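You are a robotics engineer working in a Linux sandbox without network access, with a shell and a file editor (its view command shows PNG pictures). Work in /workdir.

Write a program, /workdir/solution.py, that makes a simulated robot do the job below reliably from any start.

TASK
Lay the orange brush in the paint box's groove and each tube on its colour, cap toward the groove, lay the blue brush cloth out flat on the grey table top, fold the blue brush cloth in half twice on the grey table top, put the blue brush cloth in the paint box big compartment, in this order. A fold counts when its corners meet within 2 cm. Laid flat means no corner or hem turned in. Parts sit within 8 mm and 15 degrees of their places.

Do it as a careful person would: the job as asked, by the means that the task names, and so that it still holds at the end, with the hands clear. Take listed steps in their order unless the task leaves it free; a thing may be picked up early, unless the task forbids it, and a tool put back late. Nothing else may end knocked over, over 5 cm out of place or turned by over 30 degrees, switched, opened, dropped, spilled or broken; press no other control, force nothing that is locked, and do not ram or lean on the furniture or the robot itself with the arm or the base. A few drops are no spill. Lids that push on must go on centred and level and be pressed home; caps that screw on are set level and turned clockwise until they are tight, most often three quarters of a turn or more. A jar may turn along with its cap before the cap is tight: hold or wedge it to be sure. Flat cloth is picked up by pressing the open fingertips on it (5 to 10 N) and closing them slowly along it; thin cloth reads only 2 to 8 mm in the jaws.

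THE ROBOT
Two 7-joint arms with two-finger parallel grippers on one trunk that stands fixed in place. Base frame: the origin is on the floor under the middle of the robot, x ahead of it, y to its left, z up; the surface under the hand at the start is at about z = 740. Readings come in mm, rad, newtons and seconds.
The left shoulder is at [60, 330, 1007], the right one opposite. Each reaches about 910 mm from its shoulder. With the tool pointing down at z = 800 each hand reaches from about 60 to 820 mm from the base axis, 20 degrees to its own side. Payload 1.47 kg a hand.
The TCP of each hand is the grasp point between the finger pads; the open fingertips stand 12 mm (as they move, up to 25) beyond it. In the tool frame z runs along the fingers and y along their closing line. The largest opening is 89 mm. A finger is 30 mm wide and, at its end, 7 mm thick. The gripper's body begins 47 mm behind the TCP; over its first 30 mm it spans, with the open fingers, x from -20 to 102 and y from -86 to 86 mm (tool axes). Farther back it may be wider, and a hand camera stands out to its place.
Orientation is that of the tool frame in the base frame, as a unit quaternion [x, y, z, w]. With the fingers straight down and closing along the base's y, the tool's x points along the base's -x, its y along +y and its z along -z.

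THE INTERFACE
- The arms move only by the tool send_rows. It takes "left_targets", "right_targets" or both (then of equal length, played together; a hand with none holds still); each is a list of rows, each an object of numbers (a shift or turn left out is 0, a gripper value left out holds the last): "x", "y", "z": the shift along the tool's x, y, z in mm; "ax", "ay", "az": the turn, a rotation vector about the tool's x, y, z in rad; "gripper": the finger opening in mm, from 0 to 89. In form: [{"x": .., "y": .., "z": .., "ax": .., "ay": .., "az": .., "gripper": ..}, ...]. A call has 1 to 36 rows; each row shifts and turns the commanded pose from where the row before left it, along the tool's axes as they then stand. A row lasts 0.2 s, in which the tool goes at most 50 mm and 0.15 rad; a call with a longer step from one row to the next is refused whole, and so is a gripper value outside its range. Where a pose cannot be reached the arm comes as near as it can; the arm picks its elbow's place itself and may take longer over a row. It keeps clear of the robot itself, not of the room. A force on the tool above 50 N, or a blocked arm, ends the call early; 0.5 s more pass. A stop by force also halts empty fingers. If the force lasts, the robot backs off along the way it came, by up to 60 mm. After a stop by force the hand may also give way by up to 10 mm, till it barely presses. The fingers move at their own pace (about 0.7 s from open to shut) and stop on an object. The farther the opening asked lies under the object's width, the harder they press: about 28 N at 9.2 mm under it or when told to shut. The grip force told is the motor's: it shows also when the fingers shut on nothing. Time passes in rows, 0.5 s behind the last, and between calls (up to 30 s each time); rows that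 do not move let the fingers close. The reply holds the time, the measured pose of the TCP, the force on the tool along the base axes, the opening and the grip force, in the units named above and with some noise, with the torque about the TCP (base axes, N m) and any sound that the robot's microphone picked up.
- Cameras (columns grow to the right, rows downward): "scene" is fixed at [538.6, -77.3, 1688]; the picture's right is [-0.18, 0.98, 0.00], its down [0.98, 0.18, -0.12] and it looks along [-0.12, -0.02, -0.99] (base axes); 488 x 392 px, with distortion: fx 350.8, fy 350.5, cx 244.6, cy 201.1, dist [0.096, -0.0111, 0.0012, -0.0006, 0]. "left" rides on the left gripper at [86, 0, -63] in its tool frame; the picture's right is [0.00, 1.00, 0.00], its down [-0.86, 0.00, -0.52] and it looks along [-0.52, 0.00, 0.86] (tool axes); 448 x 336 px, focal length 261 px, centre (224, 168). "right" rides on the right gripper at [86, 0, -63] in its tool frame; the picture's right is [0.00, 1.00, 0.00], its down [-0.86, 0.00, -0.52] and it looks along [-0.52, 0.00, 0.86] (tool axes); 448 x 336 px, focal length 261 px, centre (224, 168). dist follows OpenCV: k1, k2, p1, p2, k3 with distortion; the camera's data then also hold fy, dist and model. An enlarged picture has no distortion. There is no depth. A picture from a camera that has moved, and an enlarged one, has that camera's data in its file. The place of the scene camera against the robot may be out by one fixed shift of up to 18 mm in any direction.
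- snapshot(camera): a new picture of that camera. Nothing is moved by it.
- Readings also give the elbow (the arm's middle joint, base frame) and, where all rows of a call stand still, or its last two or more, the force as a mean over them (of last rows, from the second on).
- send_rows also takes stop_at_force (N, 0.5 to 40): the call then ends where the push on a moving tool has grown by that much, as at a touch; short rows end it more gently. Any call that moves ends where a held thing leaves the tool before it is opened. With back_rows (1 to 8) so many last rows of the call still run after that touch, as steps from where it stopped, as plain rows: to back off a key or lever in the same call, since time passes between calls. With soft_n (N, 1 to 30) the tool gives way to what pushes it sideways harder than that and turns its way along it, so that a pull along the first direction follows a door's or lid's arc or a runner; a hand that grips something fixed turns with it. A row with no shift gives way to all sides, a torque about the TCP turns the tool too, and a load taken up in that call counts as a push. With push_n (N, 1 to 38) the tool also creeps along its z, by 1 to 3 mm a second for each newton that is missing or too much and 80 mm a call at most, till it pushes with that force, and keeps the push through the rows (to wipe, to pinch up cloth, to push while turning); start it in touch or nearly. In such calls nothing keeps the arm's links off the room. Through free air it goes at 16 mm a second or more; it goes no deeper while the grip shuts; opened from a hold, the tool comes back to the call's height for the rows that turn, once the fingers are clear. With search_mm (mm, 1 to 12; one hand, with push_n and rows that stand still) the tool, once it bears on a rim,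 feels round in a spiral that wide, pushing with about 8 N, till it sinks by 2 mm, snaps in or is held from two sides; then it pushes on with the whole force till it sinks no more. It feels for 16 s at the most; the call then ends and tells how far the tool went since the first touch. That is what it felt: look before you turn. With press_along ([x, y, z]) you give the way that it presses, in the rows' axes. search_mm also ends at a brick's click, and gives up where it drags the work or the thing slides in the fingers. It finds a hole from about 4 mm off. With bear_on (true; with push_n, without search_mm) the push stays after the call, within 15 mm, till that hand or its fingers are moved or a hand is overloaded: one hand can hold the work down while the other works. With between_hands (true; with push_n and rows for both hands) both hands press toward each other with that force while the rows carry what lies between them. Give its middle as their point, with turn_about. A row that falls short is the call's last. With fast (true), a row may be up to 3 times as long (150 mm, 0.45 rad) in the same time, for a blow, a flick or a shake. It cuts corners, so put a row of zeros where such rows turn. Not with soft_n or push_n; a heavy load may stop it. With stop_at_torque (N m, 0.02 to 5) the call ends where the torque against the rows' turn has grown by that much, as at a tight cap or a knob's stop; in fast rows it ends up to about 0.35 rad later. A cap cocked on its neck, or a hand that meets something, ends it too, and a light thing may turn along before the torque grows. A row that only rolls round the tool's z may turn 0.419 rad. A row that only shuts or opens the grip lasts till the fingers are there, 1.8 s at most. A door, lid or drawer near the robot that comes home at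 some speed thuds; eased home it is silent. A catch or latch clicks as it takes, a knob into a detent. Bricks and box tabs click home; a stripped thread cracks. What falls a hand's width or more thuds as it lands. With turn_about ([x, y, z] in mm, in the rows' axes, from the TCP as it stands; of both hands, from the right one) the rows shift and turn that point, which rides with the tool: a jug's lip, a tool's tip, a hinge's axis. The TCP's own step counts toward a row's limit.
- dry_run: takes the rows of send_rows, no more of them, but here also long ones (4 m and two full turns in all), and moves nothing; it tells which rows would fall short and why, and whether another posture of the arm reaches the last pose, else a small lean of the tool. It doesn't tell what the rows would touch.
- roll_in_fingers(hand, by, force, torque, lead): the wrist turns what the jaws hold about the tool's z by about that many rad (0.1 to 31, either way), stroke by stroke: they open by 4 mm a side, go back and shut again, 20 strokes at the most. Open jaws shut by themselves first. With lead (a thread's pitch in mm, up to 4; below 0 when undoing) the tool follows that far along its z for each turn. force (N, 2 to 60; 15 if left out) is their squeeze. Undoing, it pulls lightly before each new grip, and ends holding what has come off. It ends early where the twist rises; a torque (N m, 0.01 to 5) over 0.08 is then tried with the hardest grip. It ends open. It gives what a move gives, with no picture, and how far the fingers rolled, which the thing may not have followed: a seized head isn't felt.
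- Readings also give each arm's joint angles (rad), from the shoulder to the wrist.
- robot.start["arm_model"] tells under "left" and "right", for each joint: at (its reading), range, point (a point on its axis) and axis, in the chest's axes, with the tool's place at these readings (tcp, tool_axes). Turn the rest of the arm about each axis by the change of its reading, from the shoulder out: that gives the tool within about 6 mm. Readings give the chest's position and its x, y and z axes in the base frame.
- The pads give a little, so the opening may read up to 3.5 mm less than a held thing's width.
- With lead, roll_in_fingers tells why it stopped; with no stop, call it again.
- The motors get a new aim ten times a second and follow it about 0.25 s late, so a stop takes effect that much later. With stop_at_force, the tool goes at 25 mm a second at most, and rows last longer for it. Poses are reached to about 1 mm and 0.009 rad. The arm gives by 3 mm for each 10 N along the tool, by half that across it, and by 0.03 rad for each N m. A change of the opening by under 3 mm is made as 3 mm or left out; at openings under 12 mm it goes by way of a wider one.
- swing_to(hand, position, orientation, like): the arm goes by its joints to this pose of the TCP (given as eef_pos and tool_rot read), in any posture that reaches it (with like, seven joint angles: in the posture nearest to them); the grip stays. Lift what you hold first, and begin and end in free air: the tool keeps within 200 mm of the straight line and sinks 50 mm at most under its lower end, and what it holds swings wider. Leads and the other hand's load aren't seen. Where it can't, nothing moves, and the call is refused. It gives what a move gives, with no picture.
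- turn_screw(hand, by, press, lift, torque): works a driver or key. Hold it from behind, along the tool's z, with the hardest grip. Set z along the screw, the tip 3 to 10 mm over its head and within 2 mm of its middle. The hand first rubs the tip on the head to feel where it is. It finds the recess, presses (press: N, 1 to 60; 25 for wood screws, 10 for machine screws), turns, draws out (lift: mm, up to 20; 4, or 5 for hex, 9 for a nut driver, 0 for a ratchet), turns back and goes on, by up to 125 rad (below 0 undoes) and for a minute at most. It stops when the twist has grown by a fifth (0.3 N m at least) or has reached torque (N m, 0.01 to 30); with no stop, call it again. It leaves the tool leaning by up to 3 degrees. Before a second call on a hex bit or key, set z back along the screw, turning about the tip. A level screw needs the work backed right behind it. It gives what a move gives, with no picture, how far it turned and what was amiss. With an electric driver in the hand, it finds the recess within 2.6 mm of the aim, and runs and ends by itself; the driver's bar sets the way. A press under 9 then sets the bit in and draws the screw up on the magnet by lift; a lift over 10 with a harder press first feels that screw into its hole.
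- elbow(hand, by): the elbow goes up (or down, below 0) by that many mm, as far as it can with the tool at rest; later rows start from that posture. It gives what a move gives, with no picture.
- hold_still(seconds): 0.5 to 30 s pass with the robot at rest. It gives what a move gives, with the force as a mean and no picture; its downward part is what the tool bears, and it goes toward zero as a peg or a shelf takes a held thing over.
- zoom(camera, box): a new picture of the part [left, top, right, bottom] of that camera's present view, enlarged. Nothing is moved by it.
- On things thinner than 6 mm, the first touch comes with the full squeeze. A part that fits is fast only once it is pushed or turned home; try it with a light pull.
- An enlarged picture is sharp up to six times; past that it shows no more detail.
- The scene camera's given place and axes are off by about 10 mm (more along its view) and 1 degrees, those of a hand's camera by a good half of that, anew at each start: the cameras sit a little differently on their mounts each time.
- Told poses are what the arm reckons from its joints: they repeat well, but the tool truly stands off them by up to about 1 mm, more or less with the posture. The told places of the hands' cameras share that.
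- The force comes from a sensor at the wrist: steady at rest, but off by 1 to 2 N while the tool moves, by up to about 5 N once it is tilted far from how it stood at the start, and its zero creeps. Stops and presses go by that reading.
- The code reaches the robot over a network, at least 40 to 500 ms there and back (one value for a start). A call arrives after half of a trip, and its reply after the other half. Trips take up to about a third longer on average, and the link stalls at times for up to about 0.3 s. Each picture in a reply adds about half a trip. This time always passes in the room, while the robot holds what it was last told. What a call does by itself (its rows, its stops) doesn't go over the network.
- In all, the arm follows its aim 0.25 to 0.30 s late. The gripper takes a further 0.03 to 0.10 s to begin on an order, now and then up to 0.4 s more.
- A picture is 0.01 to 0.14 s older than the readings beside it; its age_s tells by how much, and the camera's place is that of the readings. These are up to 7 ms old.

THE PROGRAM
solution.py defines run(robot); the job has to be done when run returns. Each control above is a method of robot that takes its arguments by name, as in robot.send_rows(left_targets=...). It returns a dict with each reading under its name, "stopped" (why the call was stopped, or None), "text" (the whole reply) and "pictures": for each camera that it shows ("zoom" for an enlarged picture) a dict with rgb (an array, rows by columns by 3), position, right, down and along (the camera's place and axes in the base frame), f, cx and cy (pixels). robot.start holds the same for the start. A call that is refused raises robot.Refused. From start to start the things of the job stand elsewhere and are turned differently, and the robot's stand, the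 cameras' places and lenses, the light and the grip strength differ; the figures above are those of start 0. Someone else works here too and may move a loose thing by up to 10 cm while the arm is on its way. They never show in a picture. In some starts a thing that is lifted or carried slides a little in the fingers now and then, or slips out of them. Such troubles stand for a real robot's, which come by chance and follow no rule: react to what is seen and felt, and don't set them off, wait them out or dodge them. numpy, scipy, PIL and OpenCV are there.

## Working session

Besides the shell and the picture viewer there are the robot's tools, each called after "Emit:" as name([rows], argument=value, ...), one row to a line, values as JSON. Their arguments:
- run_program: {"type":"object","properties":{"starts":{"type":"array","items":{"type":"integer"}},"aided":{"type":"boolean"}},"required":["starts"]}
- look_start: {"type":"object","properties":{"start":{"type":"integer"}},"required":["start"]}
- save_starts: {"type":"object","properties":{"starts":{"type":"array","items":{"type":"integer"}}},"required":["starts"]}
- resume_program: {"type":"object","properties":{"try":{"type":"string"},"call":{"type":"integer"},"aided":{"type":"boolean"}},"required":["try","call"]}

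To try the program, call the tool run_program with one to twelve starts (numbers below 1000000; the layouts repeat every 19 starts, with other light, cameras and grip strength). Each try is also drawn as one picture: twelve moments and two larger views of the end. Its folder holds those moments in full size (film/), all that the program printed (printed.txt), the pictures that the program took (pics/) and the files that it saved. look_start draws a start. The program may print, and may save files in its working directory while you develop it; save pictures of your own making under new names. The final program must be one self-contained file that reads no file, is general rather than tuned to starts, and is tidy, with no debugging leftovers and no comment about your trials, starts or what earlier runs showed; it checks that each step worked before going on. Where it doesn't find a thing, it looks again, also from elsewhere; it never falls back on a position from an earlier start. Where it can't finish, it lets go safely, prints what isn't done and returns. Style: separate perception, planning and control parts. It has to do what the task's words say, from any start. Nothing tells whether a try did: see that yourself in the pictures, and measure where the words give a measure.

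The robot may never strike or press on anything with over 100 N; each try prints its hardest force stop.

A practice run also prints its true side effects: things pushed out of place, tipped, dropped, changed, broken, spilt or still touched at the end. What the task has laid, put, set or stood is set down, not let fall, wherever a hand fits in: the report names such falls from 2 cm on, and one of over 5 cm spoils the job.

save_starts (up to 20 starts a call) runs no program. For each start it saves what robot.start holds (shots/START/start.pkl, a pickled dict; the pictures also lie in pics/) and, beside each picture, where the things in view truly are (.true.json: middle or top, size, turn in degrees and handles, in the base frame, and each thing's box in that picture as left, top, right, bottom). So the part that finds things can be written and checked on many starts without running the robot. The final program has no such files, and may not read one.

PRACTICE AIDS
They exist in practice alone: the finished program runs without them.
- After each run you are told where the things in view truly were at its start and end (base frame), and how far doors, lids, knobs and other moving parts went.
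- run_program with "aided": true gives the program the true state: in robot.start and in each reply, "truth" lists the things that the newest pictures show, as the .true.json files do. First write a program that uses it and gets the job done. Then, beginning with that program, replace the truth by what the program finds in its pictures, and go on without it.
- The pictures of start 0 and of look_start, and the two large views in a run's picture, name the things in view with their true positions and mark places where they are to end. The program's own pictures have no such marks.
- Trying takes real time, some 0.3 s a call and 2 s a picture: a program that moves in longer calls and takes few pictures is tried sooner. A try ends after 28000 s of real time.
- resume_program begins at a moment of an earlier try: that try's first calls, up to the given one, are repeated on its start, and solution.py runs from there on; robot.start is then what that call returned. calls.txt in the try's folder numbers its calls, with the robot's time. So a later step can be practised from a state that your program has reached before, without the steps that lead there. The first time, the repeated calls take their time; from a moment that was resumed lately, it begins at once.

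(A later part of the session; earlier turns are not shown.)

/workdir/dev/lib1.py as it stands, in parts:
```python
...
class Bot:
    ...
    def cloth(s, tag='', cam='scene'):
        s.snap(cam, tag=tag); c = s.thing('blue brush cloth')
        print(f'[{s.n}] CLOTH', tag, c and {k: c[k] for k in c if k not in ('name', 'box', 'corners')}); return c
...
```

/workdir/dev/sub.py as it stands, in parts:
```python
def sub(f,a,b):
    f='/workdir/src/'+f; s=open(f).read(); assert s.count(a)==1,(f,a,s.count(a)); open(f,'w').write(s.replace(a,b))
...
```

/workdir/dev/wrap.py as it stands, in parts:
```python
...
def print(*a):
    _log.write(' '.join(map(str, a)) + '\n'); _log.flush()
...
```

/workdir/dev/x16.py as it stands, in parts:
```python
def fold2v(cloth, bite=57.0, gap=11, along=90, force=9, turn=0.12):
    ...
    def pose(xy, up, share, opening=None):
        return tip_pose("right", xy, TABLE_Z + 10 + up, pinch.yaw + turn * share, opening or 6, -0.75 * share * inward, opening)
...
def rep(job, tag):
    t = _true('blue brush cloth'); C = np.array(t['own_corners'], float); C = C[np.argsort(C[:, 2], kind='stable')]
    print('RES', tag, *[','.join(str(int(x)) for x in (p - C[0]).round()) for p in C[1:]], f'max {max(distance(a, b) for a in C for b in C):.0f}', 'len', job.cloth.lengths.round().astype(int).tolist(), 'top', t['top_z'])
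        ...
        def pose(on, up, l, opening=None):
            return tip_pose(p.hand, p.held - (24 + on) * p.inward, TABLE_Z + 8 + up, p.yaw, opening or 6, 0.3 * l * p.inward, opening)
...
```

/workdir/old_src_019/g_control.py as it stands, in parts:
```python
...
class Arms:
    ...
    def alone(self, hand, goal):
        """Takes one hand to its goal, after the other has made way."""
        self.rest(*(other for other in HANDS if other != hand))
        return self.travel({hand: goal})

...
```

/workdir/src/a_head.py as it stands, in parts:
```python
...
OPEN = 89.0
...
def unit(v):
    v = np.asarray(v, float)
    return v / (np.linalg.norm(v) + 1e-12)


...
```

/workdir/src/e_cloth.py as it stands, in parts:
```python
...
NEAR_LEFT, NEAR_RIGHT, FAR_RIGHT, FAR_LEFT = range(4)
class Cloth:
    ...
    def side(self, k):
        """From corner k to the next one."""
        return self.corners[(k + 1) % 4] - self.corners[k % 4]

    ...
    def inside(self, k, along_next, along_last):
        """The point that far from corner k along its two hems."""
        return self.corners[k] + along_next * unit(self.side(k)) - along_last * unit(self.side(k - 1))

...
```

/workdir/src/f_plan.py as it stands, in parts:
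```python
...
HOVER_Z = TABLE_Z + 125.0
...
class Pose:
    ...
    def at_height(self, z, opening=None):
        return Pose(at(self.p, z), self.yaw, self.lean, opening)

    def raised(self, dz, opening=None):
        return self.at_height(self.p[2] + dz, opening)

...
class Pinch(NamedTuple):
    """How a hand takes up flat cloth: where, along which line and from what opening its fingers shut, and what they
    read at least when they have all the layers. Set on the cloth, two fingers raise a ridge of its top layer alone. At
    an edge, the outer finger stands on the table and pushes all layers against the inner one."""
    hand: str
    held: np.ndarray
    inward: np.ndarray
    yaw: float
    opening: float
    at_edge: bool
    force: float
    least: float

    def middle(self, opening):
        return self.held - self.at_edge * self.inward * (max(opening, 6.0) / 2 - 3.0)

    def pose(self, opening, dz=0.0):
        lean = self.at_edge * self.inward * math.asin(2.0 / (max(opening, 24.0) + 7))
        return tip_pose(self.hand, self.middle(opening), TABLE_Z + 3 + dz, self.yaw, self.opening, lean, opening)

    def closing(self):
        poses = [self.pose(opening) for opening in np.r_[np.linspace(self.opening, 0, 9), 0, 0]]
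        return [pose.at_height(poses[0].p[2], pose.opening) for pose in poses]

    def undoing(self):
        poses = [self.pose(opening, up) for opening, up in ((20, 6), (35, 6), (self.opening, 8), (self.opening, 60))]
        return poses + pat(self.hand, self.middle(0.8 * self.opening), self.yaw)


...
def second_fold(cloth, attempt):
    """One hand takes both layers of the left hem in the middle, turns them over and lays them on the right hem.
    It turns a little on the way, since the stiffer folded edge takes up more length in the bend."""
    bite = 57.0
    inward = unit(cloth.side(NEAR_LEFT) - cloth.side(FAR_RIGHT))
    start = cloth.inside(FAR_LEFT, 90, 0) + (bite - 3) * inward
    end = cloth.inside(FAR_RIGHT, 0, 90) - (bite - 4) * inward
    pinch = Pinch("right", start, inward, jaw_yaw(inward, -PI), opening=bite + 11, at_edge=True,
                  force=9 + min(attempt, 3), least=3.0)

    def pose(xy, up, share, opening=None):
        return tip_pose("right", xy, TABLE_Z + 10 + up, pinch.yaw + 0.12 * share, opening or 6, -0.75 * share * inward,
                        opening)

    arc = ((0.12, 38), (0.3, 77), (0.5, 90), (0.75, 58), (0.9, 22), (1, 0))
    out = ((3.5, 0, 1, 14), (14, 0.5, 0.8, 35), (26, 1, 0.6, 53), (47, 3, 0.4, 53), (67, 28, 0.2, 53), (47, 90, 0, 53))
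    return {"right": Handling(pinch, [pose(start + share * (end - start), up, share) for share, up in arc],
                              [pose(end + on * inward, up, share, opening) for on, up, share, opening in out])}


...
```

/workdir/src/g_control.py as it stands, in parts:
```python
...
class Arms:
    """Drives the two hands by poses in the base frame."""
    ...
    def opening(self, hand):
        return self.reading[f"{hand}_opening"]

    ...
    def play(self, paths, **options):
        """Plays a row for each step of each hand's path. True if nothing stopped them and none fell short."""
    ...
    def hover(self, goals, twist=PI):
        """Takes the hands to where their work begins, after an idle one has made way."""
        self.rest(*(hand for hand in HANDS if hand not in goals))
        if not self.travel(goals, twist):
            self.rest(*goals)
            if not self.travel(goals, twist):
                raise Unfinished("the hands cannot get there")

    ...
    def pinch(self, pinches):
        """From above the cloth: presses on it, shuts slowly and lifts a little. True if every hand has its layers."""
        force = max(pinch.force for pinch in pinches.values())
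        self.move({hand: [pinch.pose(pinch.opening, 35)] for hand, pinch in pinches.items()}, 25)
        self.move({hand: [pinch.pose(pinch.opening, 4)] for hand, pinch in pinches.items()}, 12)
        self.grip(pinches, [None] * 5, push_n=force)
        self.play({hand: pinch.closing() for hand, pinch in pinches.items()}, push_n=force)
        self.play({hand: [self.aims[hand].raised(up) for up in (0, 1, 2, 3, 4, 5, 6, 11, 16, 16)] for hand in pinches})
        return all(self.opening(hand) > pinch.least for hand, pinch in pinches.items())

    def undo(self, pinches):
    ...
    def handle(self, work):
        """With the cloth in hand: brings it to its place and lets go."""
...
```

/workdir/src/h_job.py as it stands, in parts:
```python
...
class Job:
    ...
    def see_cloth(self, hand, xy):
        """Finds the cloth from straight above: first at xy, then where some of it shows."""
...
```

```bash
cd /workdir && cat src/h_job.py; cat dev/x16.py; cat dev/x17.py; cat dev/build.sh
```

```text
# ======================================================================================================================
# The job
# ======================================================================================================================

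WORK_AREA = ((560.0, 0.0), 450.0)
TOLERANCE = (8.0, math.radians(15))
PUSHING_YAWS = {"left": PI, "right": 0.4 - PI}
PULLING_YAWS = {"left": 1.5 * PI - 0.5, "right": -0.5 * PI}


class Job:
    def __init__(self, robot):
        self.arms = Arms(robot)
        self.eyes = Eyes(robot)
        self.box = None
        self.slots = None
        self.parts = {}
        self.lifted_at = Counter()
        self.misses = Counter()
        self.cloth = None

    # ---- Looking ----

    def look_down(self, hand, xy, height):
        self.arms.rest(*(other for other in HANDS if other != hand))
        self.arms.travel({hand: camera_pose(hand, np.clip(xy, (380, -550), (680, 550)), height)})
        return self.eyes.look(hand)

    def look_round(self):
        self.arms.rest(*HANDS)
        return self.eyes.look("scene")

    def search_box(self):
        """A rough place of the box, from the scene camera or else from a hand over one place after another."""
        view = self.look_round()
        box = find_box(view, *WORK_AREA, turns(4))
        if box:
            self.eyes.balanced(view, box)
        for hand, y in (("left", 150), ("left", 350), ("right", -50), ("right", -250)):
            box = box or find_box(self.look_down(hand, (400, y), 520), (450, y), 220, turns(4))
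        if not box:
            raise Unfinished("the paint box is not to be seen")
        return box

    def approach_box(self, hand, guess):
        """A view of the box from straight above and its rough place in that view, or None."""
        for offset, height in (((-40, 0), 430), ((-25, 20), 400), ((-55, -25), 480)):
            view = self.look_down(hand, guess.to_base(offset), height)
            box = find_box(view, guess.xy, 140, turns(2, guess.yaw, 0.3))
            if box and distance(box.xy, guess.xy) < 50:
                return self.eyes.balanced(view, box), box
            guess = box or guess
        return None

    def survey(self):
        """Finds the box, reads its labels, and learns from it how the hands' cameras sit on their mounts."""
        for _ in range(3):
            guess, views, guesses, slots = self.search_box(), [], [], None
            for hand in HANDS[::-1]:
                found = self.approach_box(hand, guess)
                if not found:
                    break
                view, guess = found
                slots = slots or read_labels(view, guess)
                views.append(view)
                for pose in calibration_poses(hand, guess):
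                    self.arms.travel({hand: pose})
                    views.append(self.eyes.look(hand))
                guesses += [guess] * (len(views) - len(guesses))
            if found and slots:
                box, mounts, misfit = calibrate(views, guesses, slots)
                if misfit < 1.6:
                    self.box, self.slots = box, slots
                    self.eyes.mounts.update(mounts)
                    return
        raise Unfinished("the paint box is not plain to see")

    def see_box(self, offset=(-25, 0), height=425):
        """Follows the box, wherever it may have been moved, and gives a view of it from straight above."""
        for attempt in range(4):
            view = self.look_down("left", self.box.to_base(offset), height + 25 * attempt)
            box = fit_box(view, self.box)
            if not box:
                rough = find_box(view, self.box.xy, 140, turns(2, self.box.yaw, 0.6))
                box = rough and fit_box(view, rough)
                self.box = box or rough or (self.search_box() if attempt else self.box)
            if box and distance(view.position[:2], box.to_base(offset)) < 60:
                self.box = box
                return view
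        raise Unfinished("the paint box is not plain to see")

    def see_layout(self):
        """The box and the parts; one that is missing or doubtful is looked for from two more places."""
        self.parts, scores = {}, dict.fromkeys(COLOURS + (BRUSH,), 0.0)
        for offset, height in (((-25, 0), 425), ((20, 30), 470), ((-70, -20), 400)):
            view = self.see_box(offset, height)
            for name in [name for name, score in scores.items() if score < SURE_SCORE]:
                others = [place for other, place in self.parts.items() if BRUSH not in (name, other) and other != name]
                score, place = find_part(view, name, self.box.xy, 230, others)
                if score > scores[name]:
                    scores[name], self.parts[name] = score, place
            if min(scores.values()) >= SURE_SCORE:
                break
        return Layout(self.box, dict(sorted(self.parts.items(), key=lambda part: self.lifted_at[part[0]])))

    def see_cloth(self, hand, xy):
        """Finds the cloth from straight above: first at xy, then where some of it shows."""
        for attempt in range(3):
            view = self.look_down(hand, xy, 520 + 30 * attempt)
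            cloth = find_cloth(view, xy, 400)
            if cloth and (cloth.whole or attempt):
                self.cloth = cloth
                return cloth
            cloth = cloth or find_cloth(self.look_round(), WORK_AREA[0], 700)
            xy = cloth.centre if cloth else xy + (0, -200)
        raise Unfinished("the cloth is not to be seen")

    def reach_cloth(self, hand, plan):
        """Brings the hands over the cloth by plan(cloth) -> (work, poses), and plans anew if it has been moved."""
        settled = False
        for _ in range(4):
            cloth = self.cloth
            work, poses = plan(cloth)
            self.arms.hover(poses, twist=0.9)
            raised = 3 if cloth.is_flat() and not covers_box(cloth, self.box) else 20
            if settled or all(cloth.still_there(self.eyes.look(looking), raised) for looking in poses):
                return work
            settled = distance(self.see_cloth(hand, cloth.centre).centre, cloth.centre) < 8
        raise Unfinished("the cloth does not keep still")

    # ---- The brush and the tubes ----

    def uncover(self):
        """Slides the cloth off the box, where it hides the brush."""
        self.see_cloth("left", self.box.to_base((200, -20)))
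        for _ in range(3):
            if not covers_box(self.cloth, self.box):
                return
            self.slide_cloth("left", lambda cloth: tracks_off_box(cloth, self.box), PUSHING_YAWS, 12)
            self.see_cloth("left", self.cloth.centre + (90, -70))
        if covers_box(self.cloth, self.box):
            raise Unfinished("the cloth stays on the box")

    def goals(self):
        return {name: part_goal(name, place, self.box, self.slots) for name, place in self.parts.items()}

    def misplaced(self, mm, rad):
        """The parts that are not seen at their places: the brush first, then the tubes from the walls inward."""
        goals = self.goals()
        order = [BRUSH] + sorted(COLOURS, key=lambda colour: -abs(SLOT_V[self.slots[colour]]))
        return [name for name in order
                if name not in goals or not sits_at(name, self.parts[name], goals[name], mm, rad)]

    def transfer(self, name, layout, crowding=0.0):
        """One try at carrying a part to its place. False if the fingers have no room at it."""
        goal, misses = self.goals()[name], self.misses[name]
        plan = plan_transfer("left", name, layout, goal, misses, crowding)
        if not plan:
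            return False
        self.arms.hover({"left": plan.take.at_height(HOVER_Z + 5, OPEN)})
        finer = confirm_part(self.eyes.look("left"), name, self.parts[name])
        if finer:
            layout.parts[name] = finer
            plan = plan_transfer("left", name, layout, goal, misses, crowding) or plan
        self.misses[name] += 1
        if (finer or misses) and self.arms.take("left", plan, (0.0, 1.5, -1.5)[misses % 3]):
            self.arms.lay("left", plan)
            self.lifted_at[name], self.misses[name] = self.arms.reading["time_s"], 0
        return True

    def nudge(self, name, layout):
        """One try at drawing a part along its groove or slot. False if it does not lie there."""
        goal = self.goals()[name]
        plan = plan_nudge(name, layout, goal)
        if not plan:
            return False
        track, top = plan
        yaw = jaw_yaw(goal.axes[0], wrist_middle("left", goal.xy))
        self.arms.hover({"left": air_pose("left", track[0], HOVER_Z, yaw, 0)})
        self.arms.slide({"left": track}, {"left": yaw}, 3, top, 3)
        return True

    def stow_parts(self):
        """Looks, and does the safest thing that helps, till all parts are at their places."""
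        attempts = Counter()
        while True:
            layout, goals = self.see_layout(), self.goals()
            todo = [name for name in self.misplaced(6.0, 0.17) if name in goals and attempts[name] < 10
                    and layout.is_free(name, goals[name]) and not layout.is_covered(name)]
            todo.sort(key=lambda name: self.misses[name] // 2)
            ways = (self.transfer, self.nudge, partial(self.transfer, crowding=8.0))
            tried = next((name for way in ways for name in todo if way(name, layout)), None)
            if not tried:
                break
            attempts[tried] += 1
        if self.misplaced(*TOLERANCE):
            raise Unfinished("not at its place: " + ", ".join(self.misplaced(*TOLERANCE)))

    # ---- The cloth ----

    def slide_cloth(self, looking_hand, plan_tracks, yaws, step):
        def plan(cloth):
            tracks = plan_tracks(cloth)
            return tracks, {hand: air_pose(hand, tracks[hand][0], HOVER_Z, yaws[hand], OPEN) for hand in HANDS}

        self.arms.slide(self.reach_cloth(looking_hand, plan), yaws, step)

    def spread(self):
        goal = folding_place(self.box)
        self.slide_cloth("left", partial(tracks_to_spread, goal=goal), PULLING_YAWS, 20)
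        self.see_cloth("right", goal + (180, 0))

    def smooth(self):
        """Draws the cloth away and back again till it lies flat."""
        for _ in range(3):
            if self.cloth.is_flat():
                return
            self.slide_cloth("right", tracks_to_smooth, PUSHING_YAWS, 15)
            self.see_cloth("right", self.cloth.centre + (80, 0))
            self.spread()
        if not self.cloth.is_flat():
            raise Unfinished("the cloth does not lie flat")

    def lay_flat(self):
        self.see_cloth("left", self.cloth.centre)
        self.spread()
        self.smooth()

    def handle_cloth(self, plan_work, from_flat=False):
        """Does plan_work(cloth, attempt) -> {hand: handling}. A pinch that fails is undone and tried again; so is, at
        first, one that raises a lopsided ridge on the flat cloth."""
        def plan(cloth, attempt):
            work = plan_work(cloth, attempt)
            return work, {hand: w.pinch.pose(w.pinch.opening).at_height(HOVER_Z, OPEN) for hand, w in work.items()}

        for attempt in range(7):
            if from_flat:
                self.smooth()
            work = self.reach_cloth("right", partial(plan, attempt=attempt))
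            pinches = {hand: handling.pinch for hand, handling in work.items()}
            checked = pinches if from_flat and attempt < 5 else {}
            if self.arms.pinch(pinches) and all(
                    ridge_is_even(self.eyes.look(hand), pinch.held, pinch.inward) for hand, pinch in checked.items()):
                return self.arms.handle(work)
            self.arms.undo(pinches)
            self.see_cloth("right", self.cloth.centre)
        raise Unfinished("the fingers get no hold of the cloth")

    def fold(self, plan_work, folds, shift):
        """Makes one more fold, which shifts the cloth's middle by about so much; again if it has stayed as it was."""
        for _ in range(3):
            self.handle_cloth(plan_work, from_flat=folds == 1)
            centre = self.cloth.centre + shift
            if any(self.see_cloth(hand, centre).measures(folds) for hand in ("right", "left")):
                return
            if not self.cloth.measures(folds - 1):
                break
        raise Unfinished("the fold has not come out true")

    def put_in_box(self):
        for _ in range(3):
            self.see_box()
            self.handle_cloth(partial(carry_to_box, box=self.box))
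            self.see_layout()
            if covers_box(self.see_cloth("left", self.box.to_base((COMPARTMENT_U, 0))), self.box):
                break
        if not (self.cloth.lies_in(self.box) and self.cloth.measures(2, 35)):
            raise Unfinished("the cloth does not lie folded in the compartment")

    def check_parts(self):
        if self.misplaced(*TOLERANCE):
            self.stow_parts()


def run(robot):
    """Does the steps in their order. Whatever stops them, the hands let go and what is left undone is named."""
    job = Job(robot)
    steps = [("finding the paint box", job.survey),
             ("drawing the cloth off the box", job.uncover),
             ("laying the brush and the tubes in their places", job.stow_parts),
             ("laying the cloth flat", job.lay_flat),
             ("folding the cloth in half", partial(job.fold, first_fold, 1, (30, 0))),
             ("folding it in half again", partial(job.fold, second_fold, 2, (0, -70))),
             ("putting the cloth in the big compartment", job.put_in_box),
             ("making sure that the brush and the tubes are still in their places", job.check_parts)]
    for done, (_, step) in enumerate(steps):
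        try:
            step()
        except Exception as trouble:
            print(f"Stopped: {trouble}. Not done: {'; '.join(name for name, _ in steps[done:])}.")
            break
    else:
        print("Done.")
    job.arms.clear()
def fold2v(cloth, bite=57.0, gap=11, along=90, force=9, turn=0.12):
    inward = unit(cloth.side(NEAR_LEFT) - cloth.side(FAR_RIGHT))
    start = cloth.inside(FAR_LEFT, along, 0) + (bite - 3) * inward
    end = cloth.inside(FAR_RIGHT, 0, along) - (bite - 4) * inward
    pinch = Pinch("right", start, inward, jaw_yaw(inward, -PI), opening=bite + gap, at_edge=True, force=force, least=3.0)
    def pose(xy, up, share, opening=None):
        return tip_pose("right", xy, TABLE_Z + 10 + up, pinch.yaw + turn * share, opening or 6, -0.75 * share * inward, opening)
    arc = ((0.12, 38), (0.3, 77), (0.5, 90), (0.75, 58), (0.9, 22), (1, 0))
    out = ((3.5, 0, 1, 14), (14, 0.5, 0.8, 35), (26, 1, 0.6, 53), (47, 3, 0.4, 53), (67, 28, 0.2, 53), (47, 90, 0, 53))
    return Handling(pinch, [pose(start + share * (end - start), up, share) for share, up in arc], [pose(end + on * inward, up, share, opening) for on, up, share, opening in out])
def rep(job, tag):
    t = _true('blue brush cloth'); C = np.array(t['own_corners'], float); C = C[np.argsort(C[:, 2], kind='stable')]
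    print('RES', tag, *[','.join(str(int(x)) for x in (p - C[0]).round()) for p in C[1:]], f'max {max(distance(a, b) for a in C for b in C):.0f}', 'len', job.cloth.lengths.round().astype(int).tolist(), 'top', t['top_z'])
def trial(job, fix=None, **kw):
    A = job.arms; w = fold2v(job.cloth, **kw); p = w.pinch
    A.hover({'right': p.pose(p.opening).at_height(HOVER_Z, OPEN)}, twist=0.9)
    A.pinch({'right': p}, 0); o = [A.opening('right')]
    if fix: o += fix(job, p)
    A.handle({'right': w}); job.see_cloth('right', job.cloth.centre - (0, 70)); rep(job, f'{kw} o{o}')
def retry(job, back=False, **kw):
    A = job.arms; p = fold2v(job.cloth).pinch
    A.hover({'right': p.pose(p.opening).at_height(HOVER_Z, OPEN)}, twist=0.9)
    A.pinch({'right': p}, 0); o = A.opening('right')
    if back:
        def pose(on, up, l, opening=None):
            return tip_pose(p.hand, p.held - (24 + on) * p.inward, TABLE_Z + 8 + up, p.yaw, opening or 6, 0.3 * l * p.inward, opening)
        A.go('right', pose(-12, 8, 0.5), pose(0, 0, 1), *[pose(*s) for s in WAY_OUT], step=12)
    else: A.undo({'right': p})
    c0 = job.cloth.corners; c = job.see_cloth('right', job.cloth.centre); C = np.array(_true('blue brush cloth')['own_corners'])
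    print('RES first', o, 'moved', (c.corners - c0).round().astype(int).tolist(), C.astype(int).tolist(), _true('blue brush cloth')['top_z'])
    trial(job, **kw)
def wiggle(job, force=9, **kw):
    A = job.arms; w = fold2v(job.cloth, **kw); p = w.pinch; h = 'right'; P = {h: p}; o = []
    A.hover({h: p.pose(p.opening).at_height(HOVER_Z, OPEN)}, twist=0.9)
    A.move({h: [p.pose(p.opening, 35)]}, 25); A.move({h: [p.pose(p.opening, 4)]}, 12)
    A.grip(P, [None] * 5, push_n=p.force); A.play({h: p.closing()}, push_n=p.force); o.append(A.opening(h))
    for style in STYLES:
        if A.opening(h) < 9: break
        a = A.aims[h]; T = lambda turn, d=0, op=None, s=0: Pose(a.p + at(d * p.inward + s * left_of(p.inward), 0), a.yaw + turn, a.lean, op)
        if style == 'twist': A.play({h: [T(t) for t in (0, .1, .2, .1, 0, -.1, -.2, -.1, 0, 0)]}, push_n=force)
        if style == 'regrip': A.play({h: [T(0, -d, op) for d, op in ((0, None), (4, 20), (4, 20), (2, 14), (0, 8), (0, 0), (0, 0))]}, push_n=force)
        if style == 'side': A.play({h: [T(0, s=s) for s in (0, 3, 6, 3, 0, -3, -6, -3, 0, 0)]}, push_n=force)
        if style == 'hard': A.grip(P, [None] * 6, push_n=25); A.grip(P, [None] * 4, push_n=5)
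        if style == 'in': A.play({h: [T(0, d) for d in (0, 3, 6, 9, 6, 3, 0, 0)]}, push_n=force)
        o.append((style, A.opening(h)))
    A.play({h: [A.aims[h].raised(up) for up in (0, 1, 2, 3, 4, 5, 6, 11, 16, 16)]}); o.append(A.opening(h))
    A.handle({h: w}); job.see_cloth(h, job.cloth.centre - (0, 70)); rep(job, f'{kw} o{o}')
STYLES = ('twist', 'side', 'hard', 'regrip', 'in')
def cop(A, p, T0=0):
    F = np.array(A.reading['right_wrist_force']); T = np.array(A.reading['right_ft_torque']) - T0
    return f"F{F[2]:.1f},{F[:2] @ p.inward:.1f} T{T[:2] @ left_of(p.inward):.3f},{T[:2] @ p.inward:.3f} z{A.pose('right').p[2]:.1f} l{A.pose('right').lean @ p.inward:.3f} o{A.opening('right'):.1f}"
def zs(job, tag, h='right', box=(134, 140, 314, 275)):
    z = job.arms.robot.zoom(camera=h, box=list(box))['pictures']['zoom']; cv2.imwrite(f'peek_{tag}.png', cv2.resize(z['rgb'], (448, 336), interpolation=cv2.INTER_AREA)[..., ::-1])
def watch(job, drop=2.0, pics=True, **kw):
    A = job.arms; w = fold2v(job.cloth, **kw); p = w.pinch; h = 'right'; P = {h: p}
    def pose(opening, dz=0.0):
        lean = p.inward * math.asin(drop / (max(opening, 24.0) + 7))
        return tip_pose(h, p.middle(opening), TABLE_Z + 3 + dz, p.yaw, p.opening, lean, opening)
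    A.hover({h: pose(p.opening).at_height(HOVER_Z, OPEN)}, twist=0.9)
    A.move({h: [pose(p.opening, 35)]}, 25); A.move({h: [pose(p.opening, 4)]}, 12); T0 = np.array(A.reading['right_ft_torque']); print('RES air', cop(A, p))
    A.grip(P, [None] * 5, push_n=p.force); print('RES press', cop(A, p, T0))
    C = [pose(o) for o in np.r_[np.linspace(p.opening, 0, 9), 0, 0]]
    A.play({h: [c.at_height(C[0].p[2], c.opening) for c in C]}, push_n=p.force); print('RES shut', cop(A, p, T0))
    if pics: zs(job, 'a')
    A.play({h: [A.aims[h].raised(up) for up in (0, 1, 2, 3, 4, 5, 6, 11, 16, 16)]}); o = A.opening(h)
    if pics: zs(job, 'b'); A.go(h, w.way[0], step=14); zs(job, 'c', box=(74, 70, 374, 295))
    A.handle({h: w}); job.see_cloth(h, job.cloth.centre - (0, 70)); rep(job, f'{drop} {kw} o{o}')
def higher(job, up=7, wider=7, pics=True, always=False, **kw):
    A = job.arms; w = fold2v(job.cloth, **kw); p = w.pinch; h = 'right'; P = {h: p}; o = []
    A.hover({h: p.pose(p.opening).at_height(HOVER_Z, OPEN)}, twist=0.9)
    A.move({h: [p.pose(p.opening, 35)]}, 25); A.move({h: [p.pose(p.opening, 4)]}, 12)
    A.grip(P, [None] * 5, push_n=p.force); A.play({h: p.closing()}, push_n=p.force); o.append(A.opening(h)); done = 0
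    for _ in range(2):
        if A.opening(h) < 9: break
        a = A.aims[h]; g = A.opening(h) + wider
        A.play({h: [a, a.raised(0, g), a.raised(up / 2, g), a.raised(up, g), a.raised(up, g), a.raised(up, g - 6), a.raised(up, 6), a.raised(up, 0), a.raised(up, 0)]}); o.append(A.opening(h)); done += up
        if pics: zs(job, f'a{len(o)}')
    A.play({h: [A.aims[h].raised(u) for u in (0, 1, 2, 3, 4, 5, 6, 11, 16, 16)]}); o.append(A.opening(h))
    if pics: A.go(h, w.way[0], step=14); zs(job, 'c', box=(74, 70, 374, 295))
    A.handle({h: w}); job.see_cloth(h, job.cloth.centre - (0, 70)); rep(job, f'up{up} {kw} o{o}')
def quick(job, drop=2.0, steps=9, share=0.0, pre=0.0, full=True, tilt=0.0, **kw):
    A = job.arms; w = fold2v(job.cloth, **kw); p = w.pinch; h = 'right'; P = {h: p}
    def pose(opening, dz=0.0):
        lean = p.inward * math.asin(drop / (max(opening, 24.0) + 7)) + tilt * left_of(p.inward)
        back = share * (p.opening - max(opening, 6)) + pre * min((p.opening - opening) / 8, 1)
        return tip_pose(h, p.middle(opening) - back * p.inward, TABLE_Z + 3 + dz, p.yaw, p.opening, lean, opening)
    A.hover({h: pose(p.opening).at_height(HOVER_Z, OPEN)}, twist=0.9)
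    A.move({h: [pose(p.opening, 35)]}, 25); A.move({h: [pose(p.opening, 4)]}, 12)
    A.grip(P, [None] * 5, push_n=p.force)
    C = [pose(o) for o in np.r_[np.linspace(p.opening, 0, steps), 0, 0]]
    A.play({h: [c.at_height(C[0].p[2], c.opening) for c in C]}, push_n=p.force); o = A.opening(h)
    tag = f'drop{drop} steps{steps} share{share} pre{pre} tilt{tilt} {kw} o{o}'
    if o > 12.5 or not full: return print('RES', tag)
    A.play({h: [A.aims[h].raised(up) for up in (0, 1, 2, 3, 4, 5, 6, 11, 16, 16)]})
    A.handle({h: w}); job.see_cloth(h, job.cloth.centre - (0, 70)); rep(job, tag)
def experiment(robot):
    job = Job(robot); job.survey(); job.uncover(); job.lay_flat()
    job.fold(first_fold, 1, (30, 0)); rep1(job)
    try: job.fold(second_fold, 2, (0, -70))
    finally: rep(job, 'f2')
def fmt(v): return ','.join(str(int(x)) for x in np.round(v))
def rep1(job):
    t = _true('blue brush cloth'); C = np.array(t['own_corners'], float); C = C[np.argsort(C[:, 1])]
    R, L = C[:2][np.argsort(C[:2, 2], kind='stable')], C[2:][np.argsort(C[2:, 2], kind='stable')]
    print('RES f1', fmt((L[1] - L[0])[:2]), fmt((R[1] - R[0])[:2]), 'top', int(t['top_z']), fmt(job.cloth.lengths))
def rep(job, tag):
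    t = _true('blue brush cloth'); C = np.array(t['own_corners'], float); C = C[np.argsort(C[:, 2], kind='stable')]
    print('RES', tag, *[fmt(p - C[0]) for p in C[1:]], f'max {max(distance(a, b) for a in C for b in C):.0f}', 'top', int(t['top_z']))
#!/bin/bash
# build.sh [extra files]: solution.py = src + wrapper + extras ; build.sh final: src alone
cd /workdir
if [ "$1" = final ]; then cat src/*.py > solution.py; else cat src/*.py dev/wrap.py "$@" > solution.py; fi
python -c "import ast;ast.parse(open('/workdir/solution.py').read())" && wc -l solution.py
```

```bash
cd /workdir && cat src/a_head.py src/e_cloth.py; cat dev/wrap.py; cat dev/r.sh; cat dev/v.sh; cat dev/mks.py; nproc
```

```text
"""Pack a paint box: brush and tubes to their places, then the cloth laid flat, folded twice and put in.

The file has five parts: the models of the things, perception, planning, control, and the job that ties them.
Lengths are in mm, angles in rad, and places in the robot's base frame unless a frame is named.
"""
import math
from collections import Counter
from contextlib import suppress
from functools import cached_property, partial
from typing import NamedTuple

import cv2
import numpy as np
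from scipy import ndimage, optimize
from scipy.spatial.transform import Rotation

PI = math.pi

# ======================================================================================================================
# Models
# ======================================================================================================================

TABLE_Z = 740.0

# The robot.
HANDS = ("left", "right")
SIDE = {"left": 1, "right": -1}
SHOULDER = {"left": np.array([60.0, 330.0, 1007.0]), "right": np.array([60.0, -330.0, 1007.0])}
CAMERA_IN_TOOL = np.array([86.0, 0.0, -63.0])
CAMERA_LEAN = math.atan2(0.52, 0.86)
OPEN = 89.0

# The paint box. Its frame has u pointing from the tube slots to the big compartment, and v to the left of that.
BOX_HALF = np.array([178.0, 135.0])
BOX_WALL = 6.0
FLOOR_Z = TABLE_Z + 6.0
RIB_Z = FLOOR_Z + 8.0
RIM_Z = TABLE_Z + 26.0
STRIP_U = (-52.5, -25.5)
GROOVE_U = -39.0
SLOT_U = -113.0
SLOT_V = (np.arange(6) - 2.5) * 43.5
DIVIDER_V = (np.arange(5) - 2.0) * 43.5
LABEL_U = -83.5
LABEL_AREA = 43.0 * 24.0
COMPARTMENT_U = 74.0
COMPARTMENT_HALF = np.array([98.0, 129.0])

# A tube's frame has its first axis toward the cap; the brush's has it toward the bristles.
BRUSH = "brush"
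BRIGHT_COLOURS = ("red", "blue", "green", "yellow")
COLOURS = BRIGHT_COLOURS + ("black", "white")
TUBE_HALF = 53.0
TUBE_Z = FLOOR_Z + 8.0
BRUSH_HALF = 103.5
BRUSH_Z = FLOOR_Z + 6.0
CLOTH_SIDES = (363.0, 303.0)


def tube_half_width(s):
    return np.interp(s, (-53, -47, 30, 34, 38, 39, 53), (17.5, 17.5, 12.8, 12.5, 10.0, 9.0, 9.0))


def brush_half_width(s):
    return np.interp(s, (-103.5, -60, 0, 50, 103.5), (2.5, 5.0, 6.5, 5.5, 6.5))


def unit(v):
    v = np.asarray(v, float)
    return v / (np.linalg.norm(v) + 1e-12)


def heading(angle):
    return np.array([math.cos(angle), math.sin(angle)])


def angle_of(v):
    return math.atan2(v[1], v[0])


def left_of(v):
    return np.array([-v[1], v[0]])


def wrap(angle, period=2 * PI):
    return (angle + period / 2) % period - period / 2


def distance(a, b):
    return float(np.linalg.norm(np.asarray(a) - np.asarray(b)))


def at(xy, z):
    """Points of the plane, lifted to a height."""
    xy = np.asarray(xy, float)[..., :2]
    return np.concatenate([xy, np.broadcast_to(z, xy.shape[:-1])[..., None]], -1)


def grid(first, second):
    return np.stack(np.meshgrid(first, second, indexing="ij"), -1).reshape(-1, 2).astype(float)


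class Place:
    """Where a thing lies: its middle and the heading of its first axis."""

    def __init__(self, xy, yaw):
        self.xy = np.array(xy, float)
        self.yaw = float(yaw)

    @property
    def axes(self):
        return np.array([heading(self.yaw), heading(self.yaw + PI / 2)])

    def to_base(self, points):
        out = np.array(points, float)
        out[..., :2] = out[..., :2] @ self.axes + self.xy
        return out

    def to_own(self, points):
        return (np.asarray(points, float)[..., :2] - self.xy) @ self.axes.T

    def moved(self, along, across, turn=0.0):
        return Place(self.to_base((along, across)), self.yaw + turn)

    def near(self, other, mm, rad, period=2 * PI):
        return distance(self.xy, other.xy) <= mm and abs(wrap(self.yaw - other.yaw, period)) <= rad


# ---- The cloth ----

NEAR_LEFT, NEAR_RIGHT, FAR_RIGHT, FAR_LEFT = range(4)


class Cloth:
    """The cloth's outline from above. Its corners run near left, near right, far right, far left."""

    def __init__(self, rim, real, area):
        self.rim = rim[real]
        self.area = area
        self.whole = real.mean() > 0.97
        rough = self._widest_quadrilateral(rim)
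        self.corners = np.array([self._sharpen(rough, k) for k in range(4)])
        self.centre = self.corners.mean(0)

    @staticmethod
    def _widest_quadrilateral(rim):
        hull = cv2.convexHull(rim.astype(np.float32))[:, 0].astype(float)
        corners = np.array([hull[np.linalg.norm(hull - p, axis=1).argmin()]
                            for p in cv2.boxPoints(cv2.minAreaRect(hull.astype(np.float32)))])
        corners = corners[np.argsort([angle_of(c - corners.mean(0)) for c in corners])]
        for k in 2 * list(range(4)):
            corners[k] = hull[(hull @ left_of(corners[k - 1] - corners[(k + 1) % 4])).argmax()]
        sides = np.roll(corners, -1, 0) - corners
        return np.roll(corners, -int(np.argmin([unit(side)[1] for side in sides])), 0)

    def _sharpen(self, rough, k):
        """Where the two hems that lead to a corner would meet."""
        normals, offsets = [], []
        for other in (rough[k - 1], rough[(k + 1) % 4]):
            own = Place(rough[k], angle_of(other - rough[k])).to_own(self.rim)
            points = self.rim[(own[:, 0] > 15) & (own[:, 0] < 85) & (abs(own[:, 1]) < 0.8 * own[:, 0])
                              & (abs(own[:, 1]) < 35)]
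            if len(points) < 25:
                return rough[k]
            line = cv2.fitLine(points.astype(np.float32), cv2.DIST_HUBER, 1.0, 0.01, 0.01).ravel()
            normals.append(left_of(line[:2]))
            offsets.append(normals[-1] @ line[2:])
        corner = np.linalg.lstsq(normals, offsets, rcond=None)[0]
        return corner if distance(corner, rough[k]) < 40 else rough[k]

    def side(self, k):
        """From corner k to the next one."""
        return self.corners[(k + 1) % 4] - self.corners[k % 4]

    def middle(self, k):
        return self.corners[k] + self.side(k) / 2

    @property
    def lengths(self):
        return np.array([np.linalg.norm(self.side(k)) for k in range(4)])

    @property
    def gaps(self):
        """How far the cloth stays from each corner: much where one is turned in."""
        return np.linalg.norm(self.rim[:, None] - self.corners, axis=2).min(0)

    def inside(self, k, along_next, along_last):
        """The point that far from corner k along its two hems."""
        return self.corners[k] + along_next * unit(self.side(k)) - along_last * unit(self.side(k - 1))

    def is_flat(self):
        """Whether the outline is the whole rectangle, with no corner or hem turned in."""
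        return self.measures(0, 10) and self.gaps.max() < 12 and self.area > 0.93 * np.prod(CLOTH_SIDES)

    def measures(self, folds, slack=24):
        """Whether the outline has the sides that so many folds leave."""
        long, short = np.array(CLOTH_SIDES) / (2 if folds > 0 else 1, 2 if folds > 1 else 1)
        return self.whole and abs(self.lengths - (short, long, short, long)).max() < slack

    def lies_in(self, box):
        """Whether the outline keeps within the walls of the big compartment."""
        return np.all(abs(box.to_own(self.rim) - (COMPARTMENT_U, 0)) < COMPARTMENT_HALF + 16)

    def still_there(self, view, raised, slack=7.0):
        """Whether what another view shows of the outline lies where it did. Its edges may be raised by so much."""
        for k in range(4):
            inward = left_of(unit(self.side(k)))
            own = Place(self.corners[k], angle_of(self.side(k))).to_own(self.rim)
            hem = self.rim[(own[:, 0] > 20) & (own[:, 0] < self.lengths[k] - 20) & (abs(own[:, 1]) < 15)]
            hem = hem[np.linalg.norm(hem - view.position[:2], axis=1) < 1.2 * (view.position[2] - TABLE_Z)]
            inner, outer = (np.array([at(hem + way * inward, TABLE_Z + up) for up in (1, raised)])
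                            for way in (slack, -slack))
            shown = np.all(view.sees(inner) & view.sees(outer), 0)
            contrast = view.sample("cloth", inner).max(0) - view.sample("cloth", outer).min(0)
            if shown.sum() > 30 and contrast[shown].mean() < 0.4:
                return False
        return True


def find_cloth(view, centre, half, z=TABLE_Z + 1):
    """The largest patch of the cloth's colour within half of the centre, or None."""
    chart = Chart(centre, half, z, max(1.0, half / 400))
    shown = view.sees(chart.points)
    mask = ((view.sample("cloth", chart.points) > 0.5) & shown).astype(np.uint8)
    for operation, mm in ((cv2.MORPH_OPEN, 3), (cv2.MORPH_CLOSE, 13)):
        size = 2 * int(mm / 2 / chart.step) + 1
        mask = cv2.morphologyEx(mask, operation, cv2.getStructuringElement(cv2.MORPH_ELLIPSE, (size, size)))
    contours = cv2.findContours(mask, cv2.RETR_EXTERNAL, cv2.CHAIN_APPROX_NONE)[0]
    contour = max(contours, key=cv2.contourArea, default=None)
    area = 0.0 if contour is None else cv2.contourArea(contour) * chart.step ** 2
    if area < 0.1 * np.prod(CLOTH_SIDES):
        return None
    cells = contour[:, 0, ::-1]
    real = ndimage.binary_erosion(shown, iterations=3)[tuple(cells.T)]
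    return Cloth(chart.xy(cells), real, area) if real.any() else None


def ridge_is_even(view, held, along):
    """Whether a hem runs on alike from both sides of the fingers that hold it, as a camera beyond it sees that."""
    outward = left_of(along) * np.sign(left_of(along) @ (view.position[:2] - held))
    outs = np.arange(-8.0, 45.0)

    def hem(aside):
        cloth = view.sample("cloth", at(held + aside * along + outs[:, None] * outward, TABLE_Z + 8))
        return outs[np.argmax(np.cumsum(cloth - 0.6))]

    return all(abs(hem(aside) - hem(-aside)) < 10 for aside in (25, 35, 45))


class Eyes:
    """The cameras, with what has been learnt of their mounts and their colour casts."""

    def __init__(self, robot):
        self.robot = robot
        self.mounts = {camera: np.zeros(6) for camera in HANDS + ("scene",)}
        self.balances = {camera: np.ones(3) for camera in self.mounts}

    def view(self, camera, pic):
        return View(camera, pic, self.mounts[camera], self.balances[camera])

    def look(self, camera):
        return self.view(camera, self.robot.snapshot(camera=camera)["pictures"][camera])

    def balanced(self, view, box):
        """Takes the camera's colour cast from the table round the box, and gives the view without it."""
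        self.balances[view.camera] = self.balances[view.camera] * grey_balance(view, box)
        return self.view(view.camera, view.pic)




# ---------------- development wrapper ----------------
import pickle, sys, traceback, time
np.set_printoptions(precision=1, suppress=True, linewidth=220)
_log = open('log.txt', 'w')
def print(*a):
    _log.write(' '.join(map(str, a)) + '\n'); _log.flush()
def _stack():
    f = sys._getframe(2); names = []
    while f and len(names) < 6:
        if not f.f_code.co_name.startswith(('_', '<')): names.append(f.f_code.co_name)
        f = f.f_back
    return names
class Spy:
    def __init__(s, r): s.r = r; s.start = r.start; s.Refused = r.Refused; s.n = 0; s.truth = None; s.t = 0
    def __getattr__(s, name):
        def call(**kw):
            r = getattr(s.r, name)(**kw); s.n += 1; st = _stack(); s.t = r.get('time_s', s.t)
            if name in ('snapshot', 'zoom'):
                pic = r['pictures']['zoom' if name == 'zoom' else kw['camera']]; s.truth = r.get('truth')
                tag = '-'.join([n for n in st if n not in ('look', 'look_down', 'look_round', 'run', 'main', 'call')][:3])
                pickle.dump(dict(pic=pic, truth=s.truth, mounts=JOB[0].eyes.mounts, balances=JOB[0].eyes.balances), open(f"p{s.n:03d}_{kw['camera']}_{tag}.pkl", 'wb'))
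                print(f'[{s.n}] PIC', kw['camera'], tag)
            elif name == 'send_rows':
                hs = [h for h in HANDS if h + '_targets' in kw]
                print(f"[{s.n}] t={s.t} {'/'.join(st[1:4])}", *[f"{h[0]} {r[h+'_eef_pos']} F={r[h+'_wrist_force']} o={r[h+'_opening']} j={np.round(r[h+'_joint angles'][:3],1)}" for h in hs])
                if r['stopped']: print('   STOP', r['stopped'][:140])
                for l in r['text'].split('\n'):
                    if 'short' in l or 'sound' in l.lower(): print('   SHORT', l[:200])
            else: print(f'[{s.n}] SWING', name, kw.get('hand'), st[1:5], r[kw['hand'] + '_joint angles'], r['stopped'])
            return r
        return call
JOB = []; SPY = []
_init = Job.__init__
def _job_init(self, robot):
    _init(self, robot); JOB.append(self)
Job.__init__ = _job_init
def _true(name):
    for t in SPY[0].truth or []:
        if t['name'] == name: return t
_fc = find_cloth
def find_cloth(view, *a, **k):
    c = _fc(view, *a, **k); t = _true('blue brush cloth')
    if c is not None:
        print('CLOTH', c.corners.round().astype(int).tolist(), 'len', c.lengths, 'gaps', c.gaps, 'area', round(c.area / np.prod(CLOTH_SIDES), 3), c.whole)
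    if t:
        C = np.array(t['own_corners'])
        print('TRUE ', C.astype(int).tolist(), t['top_z'], t['lies_open'], {f'{i}{j}': (round(distance(C[i, :2], C[j, :2])), round(distance(C[i], C[j]))) for i in range(4) for j in range(i + 1, 4) if distance(C[i], C[j]) < 100})
    return c
_cal = calibrate
def calibrate(*a):
    r = _cal(*a); print('CAL', r[0].xy, round(math.degrees(r[0].yaw), 2), round(r[2], 2)); return r
_hc = Arms.pinch
def _has(self, p, *a):
    r = _hc(self, p, *a)
    for h in p: print('PINCH', h, 0, self.opening(h), r)
    return r
Arms.pinch = _has
_re = ridge_is_even
def ridge_is_even(v, *a):
    r = _re(v, *a)
    if not r: print('NOTE lopsided', v.camera)
    return r
_st = Cloth.still_there
def _still(self, v, *a, **k):
    r = _st(self, v, *a, **k)
    if not r: print('NOTE not still there', v.camera)
    return r
Cloth.still_there = _still
_cp = confirm_part
def confirm_part(v, n, p):
    r = _cp(v, n, p)
    if r is None: print('NOTE unconfirmed', n)
    return r
_sl = Job.see_layout
def _see_layout(self, *a, **k):
    L = _sl(self, *a, **k); out = []
    for n, p in self.parts.items():
        t = _true('orange brush' if n == BRUSH else n + ' small tube')
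        out.append(f"{n}:{p.xy.round().astype(int).tolist()},{math.degrees(wrap(p.yaw)):.0f}" + (f" e{(p.xy - t['centre'][:2]).round().astype(int).tolist()}" if t else ''))
    print('LAYOUT', self.box.xy, f'{math.degrees(self.box.yaw):.1f}', ' '.join(out).replace(', ', ','))
    return L
Job.see_layout = _see_layout
_run = run
def run(robot):
    spy = Spy(robot); SPY.append(spy)
    try: globals().get('experiment', _run)(spy)
    except Exception: print('CRASH', traceback.format_exc())
    print('END t', spy.t)
#!/bin/bash
dev/s.sh $1 "${2:-RES|PINCH|CRASH|STOP|SHORT|Error}" ${3:-110} | tr '\n' ' ' | sed -E 's/== [0-9]+_start/\n/g; s/PINCH (left|right) [0-9] /o/g; s/RES//g; s/ +/ /g'; echo
#!/bin/bash
# v.sh 'python call' : builds an experiment on a resumed state
cd /workdir; echo "def experiment(robot): job = state(robot); $1" > dev/xe.py; dev/build.sh dev/xs.py dev/x16.py dev/xe.py > /dev/null
# mks.py run:picture ... : states for resuming (keyed by the robot's time) -> dev/xs.py
import sys, glob, pickle, re, numpy as np
A = sys.argv[1:]; sys.argv = ['x']
exec(open('dev/cv.py').read().replace("__main__", "no"))
S = {}
for a in A:
    d, n = a.split(':'); n = int(n)
    fin = 'PIC' not in open(f'runs/{d}/log.txt').read(); calls = [l.split() for l in open(f'runs/{d}/calls.txt') if l[0].isdigit()]
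    if fin:
        k = sum(c[3] == 'snapshot' for c in calls[:n]); pics = [p for p in sorted(glob.glob(f'runs/{d}/pics/*.png')) if '/000' not in p]; lim = int(pics[k - 1].split('/')[-1][:3])
    f = [p for p in sorted(glob.glob(f'runs/{d}/p*see_cloth*.pkl')) if int(p.split('/p')[-1][:3]) <= (lim if fin else n)][-1]
    D = pickle.load(open(f, 'rb')); v, T = loadv(f); c = find_cloth(v, v.position[:2], 400)
    L = open(f'runs/{d}/log.txt').read().split('\n')
    m = re.match(r'[A-Z]+ \[ *([\d.]+) +([\d.]+) *\] (\S+)', [l for l in L if l.startswith(('LAYOUT', 'CAL'))][-1])
    t = float(calls[n - 1][1])
    S[t] = dict(box=[float(m[k]) for k in (1, 2, 3)], corners=c.corners.tolist(), rim=c.rim[::3].round(1).tolist(), area=c.area, mounts={k: v.tolist() for k, v in D['mounts'].items()}, balances={k: v.tolist() for k, v in D['balances'].items()})
open('dev/xs.py', 'w').write(f'STATES = {S}\n' + '''
def state(robot):
    s = STATES[min(STATES, key=lambda t: abs(t - robot.start['time_s']))]
    job = Job(robot); job.box = Place(s['box'][:2], math.radians(s['box'][2])); job.slots = dict(black=0, blue=1, green=2, red=3, yellow=4, white=5)
    job.eyes.mounts.update({k: np.array(v) for k, v in s['mounts'].items()}); job.eyes.balances.update({k: np.array(v) for k, v in s['balances'].items()})
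    c = job.cloth = Cloth.__new__(Cloth); c.corners = np.array(s['corners']); c.centre = c.corners.mean(0); c.rim = np.array(s['rim']); c.area = s['area']; c.whole = True
    return job
''')
print(list(S))
2
```

```bash
cd /workdir && cp -r src old_src_083 && python - <<'E'
exec(open('/workdir/dev/sub.py').read())
sub('f_plan.py','''    read at least when they have all the layers. Set on the cloth, two fingers raise a ridge of its top layer alone. At
    an edge, the outer finger stands on the table and pushes all layers against the inner one."""''','''    read when they have all the layers and nothing across their tips. Set on the cloth, two fingers raise a ridge of its
    top layer alone. At an edge, the outer finger stands on the table and pushes all layers against the inner one."""''')
sub('f_plan.py','''    least: float

''','''    least: float
    most: float = OPEN

''')
sub('f_plan.py','''force=9 + min(attempt, 3), least=3.0)''','''force=9 + min(attempt, 3), least=3.0, most=12.6)''')
sub('f_plan.py','''    bite = 57.0
    inward = unit(cloth.side(NEAR_LEFT) - cloth.side(FAR_RIGHT))
    start = cloth.inside(FAR_LEFT, 90, 0) + (bite - 3) * inward
    end = cloth.inside(FAR_RIGHT, 0, 90) - (bite - 4) * inward''','''    bite, from_fold = 57.0, 78.0
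    inward = unit(cloth.side(NEAR_LEFT) - cloth.side(FAR_RIGHT))
    start = cloth.inside(FAR_LEFT, from_fold, 0) + (bite - 3) * inward
    end = cloth.inside(FAR_RIGHT, 0, from_fold) - (bite - 4) * inward''')
sub('g_control.py','''        self.play({hand: [self.aims[hand].raised(up) for up in (0, 1, 2, 3, 4, 5, 6, 11, 16, 16)] for hand in pinches})
        return all(self.opening(hand) > pinch.least for hand, pinch in pinches.items())
''','''        for hand, pinch in pinches.items():
            if self.opening(hand) > pinch.most:
                self.pinch_higher(hand)
        self.play({hand: [self.aims[hand].raised(up) for up in (0, 1, 2, 3, 4, 5, 6, 11, 16, 16)] for hand in pinches})
        return all(self.opening(hand) > pinch.least for hand, pinch in pinches.items())

    def pinch_higher(self, hand):
        """Slides the loosened fingers up the ridge, off the cloth that lies across their tips, and shuts them there."""
        here, wide = self.aims[hand], self.opening(hand) + 7
        steps = ((0, wide), (4, wide), (9, wide), (14, wide), (14, wide), (14, wide - 6), (14, 6), (14, 0), (14, 0))
        self.play({hand: [here] + [here.raised(up, opening) for up, opening in steps]})
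''')
E
cat >> dev/x16.py <<'E'
def real(job, **kw):
    A = job.arms; w = fold2v(job.cloth, **kw); p = w.pinch._replace(most=12.6)
    A.hover({'right': p.pose(p.opening).at_height(HOVER_Z, OPEN)}, twist=0.9)
    A.pinch({'right': p}); o = [A.opening('right')]
    A.handle({'right': w}); job.see_cloth('right', job.cloth.centre - (0, 70)); rep(job, f'{kw} o{o}')
E
cat >> dev/wrap.py <<'E'
_ph = Arms.pinch_higher
def _higher(self, hand):
    o = self.opening(hand); _ph(self, hand); print('NOTE higher', o, self.opening(hand))
Arms.pinch_higher = _higher
E
dev/v.sh 'real(job, along=90)'; cat dev/lr.sh
```

```text
#!/bin/bash
# lr.sh n: RES lines of the last n tries; their peeks in v/a.png
cd /workdir; D=$(ls -d runs/* | sort | tail -${1:-1}); for d in $D; do echo "${d#runs/}: $(grep -E 'RES|CRASH|STOP|Error' $d/log.txt | sed 's/^RES //' | tr '\n' '|')"; done
python - $D <<'PY'
import sys,glob,cv2,numpy as np
rows=[[cv2.putText(cv2.imread(f),f[5:8]+f[-7:-4],(3,14),0,0.5,(0,255,255),1) for f in sorted(glob.glob(d+'/peek*.png'))] for d in sys.argv[1:]]; rows=[r for r in rows if r]
if rows:
    n=max(map(len,rows)); cv2.imwrite('v/a.png',np.vstack([np.hstack(r+[0*r[0]]*(n-len(r))) for r in rows]))
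PY
```

Emit:
resume_program(try="078_start375", call=167, aided=true)

```text
start 375: the program ran to its end; ended at 440 s after 11 calls; force stops 0; side effects: none; picture: runs/084_start375/film.png
truly, at the start (base frame, mm): white small tube middle [548.0, 246.0, 754.0], turned -90.0 degrees; yellow small tube middle [444.0, 114.0, 754.0], turned 90.0 degrees; red small tube middle [548.0, 115.0, 754.0], turned 90.0 degrees; green small tube middle [444.0, 246.0, 754.0], turned -90.0 degrees; blue small tube middle [496.0, 114.0, 754.0], turned 90.0 degrees; black small tube middle [496.0, 246.0, 754.0], turned -90.0 degrees; blue brush cloth middle [734.0, 163.0, 746.0], its own corners [[571.0, 338.0, 769.0], [539.0, 44.0, 770.0], [892.0, -7.0, 741.0], [924.0, 294.0, 741.0]], 100% lying open; grey table top top [573.0, -270.0, 740.0], turned 90.0 degrees; paint box big compartment top [512.0, 180.0, 746.0], turned -90.0 degrees; canvas key middle [441.0, 419.0, 759.0], turned -180.0 degrees; canvas key middle [493.0, 419.0, 759.0], turned -180.0 degrees; canvas key middle [389.0, 419.0, 759.0], turned -180.0 degrees; paint box middle [438.0, 180.0, 753.0], turned -90.0 degrees; key rest middle [415.0, 455.0, 748.0], turned -90.0 degrees; canvas key middle [441.0, 499.0, 759.0], turned -180.0 degrees; canvas key middle [493.0, 499.0, 759.0], turned -180.0 degrees
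truly, at the end (base frame, mm): white small tube middle [325.0, 288.0, 754.0], turned -4.0 degrees; yellow small tube middle [324.0, 248.0, 754.0], turned 0.0 degrees; red small tube middle [323.0, 205.0, 754.0], turned 0.0 degrees; green small tube middle [325.0, 160.0, 754.0], turned -1.0 degrees; blue small tube middle [322.0, 116.0, 754.0], turned -1.0 degrees; black small tube middle [326.0, 74.0, 754.0], turned 0.0 degrees; orange brush middle [398.0, 180.0, 752.0], turned -90.0 degrees; blue brush cloth middle [488.0, -224.0, 745.0], its own corners [[573.0, -286.0, 749.0], [570.0, -295.0, 741.0], [573.0, -296.0, 743.0], [574.0, -301.0, 744.0]], 28% lying open; grey table top top [573.0, -270.0, 740.0], turned 90.0 degrees; paint box big compartment top [512.0, 181.0, 746.0], turned -90.0 degrees; canvas key middle [337.0, 499.0, 759.0], turned -180.0 degrees; canvas key middle [389.0, 499.0, 759.0], turned -180.0 degrees; canvas key middle [441.0, 499.0, 759.0], turned -180.0 degrees; canvas key middle [337.0, 419.0, 759.0], turned -180.0 degrees; canvas key middle [389.0, 419.0, 759.0], turned -180.0 degrees; key rest middle [415.0, 455.0, 748.0], turned -90.0 degrees
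```

```bash
cd /workdir && grep -E 'RES|NOTE|PINCH|CRASH' runs/084_start375/log.txt; dev/build.sh dev/x17.py
```

```text
NOTE higher 13.5 3.2
PINCH right 0 3.2 True
RES {'along': 90} o[3.2] 3,-1,2 4,-6,3 3,9,8 max 16 len [154, 186, 158, 183] top 773.0
1790 solution.py
```

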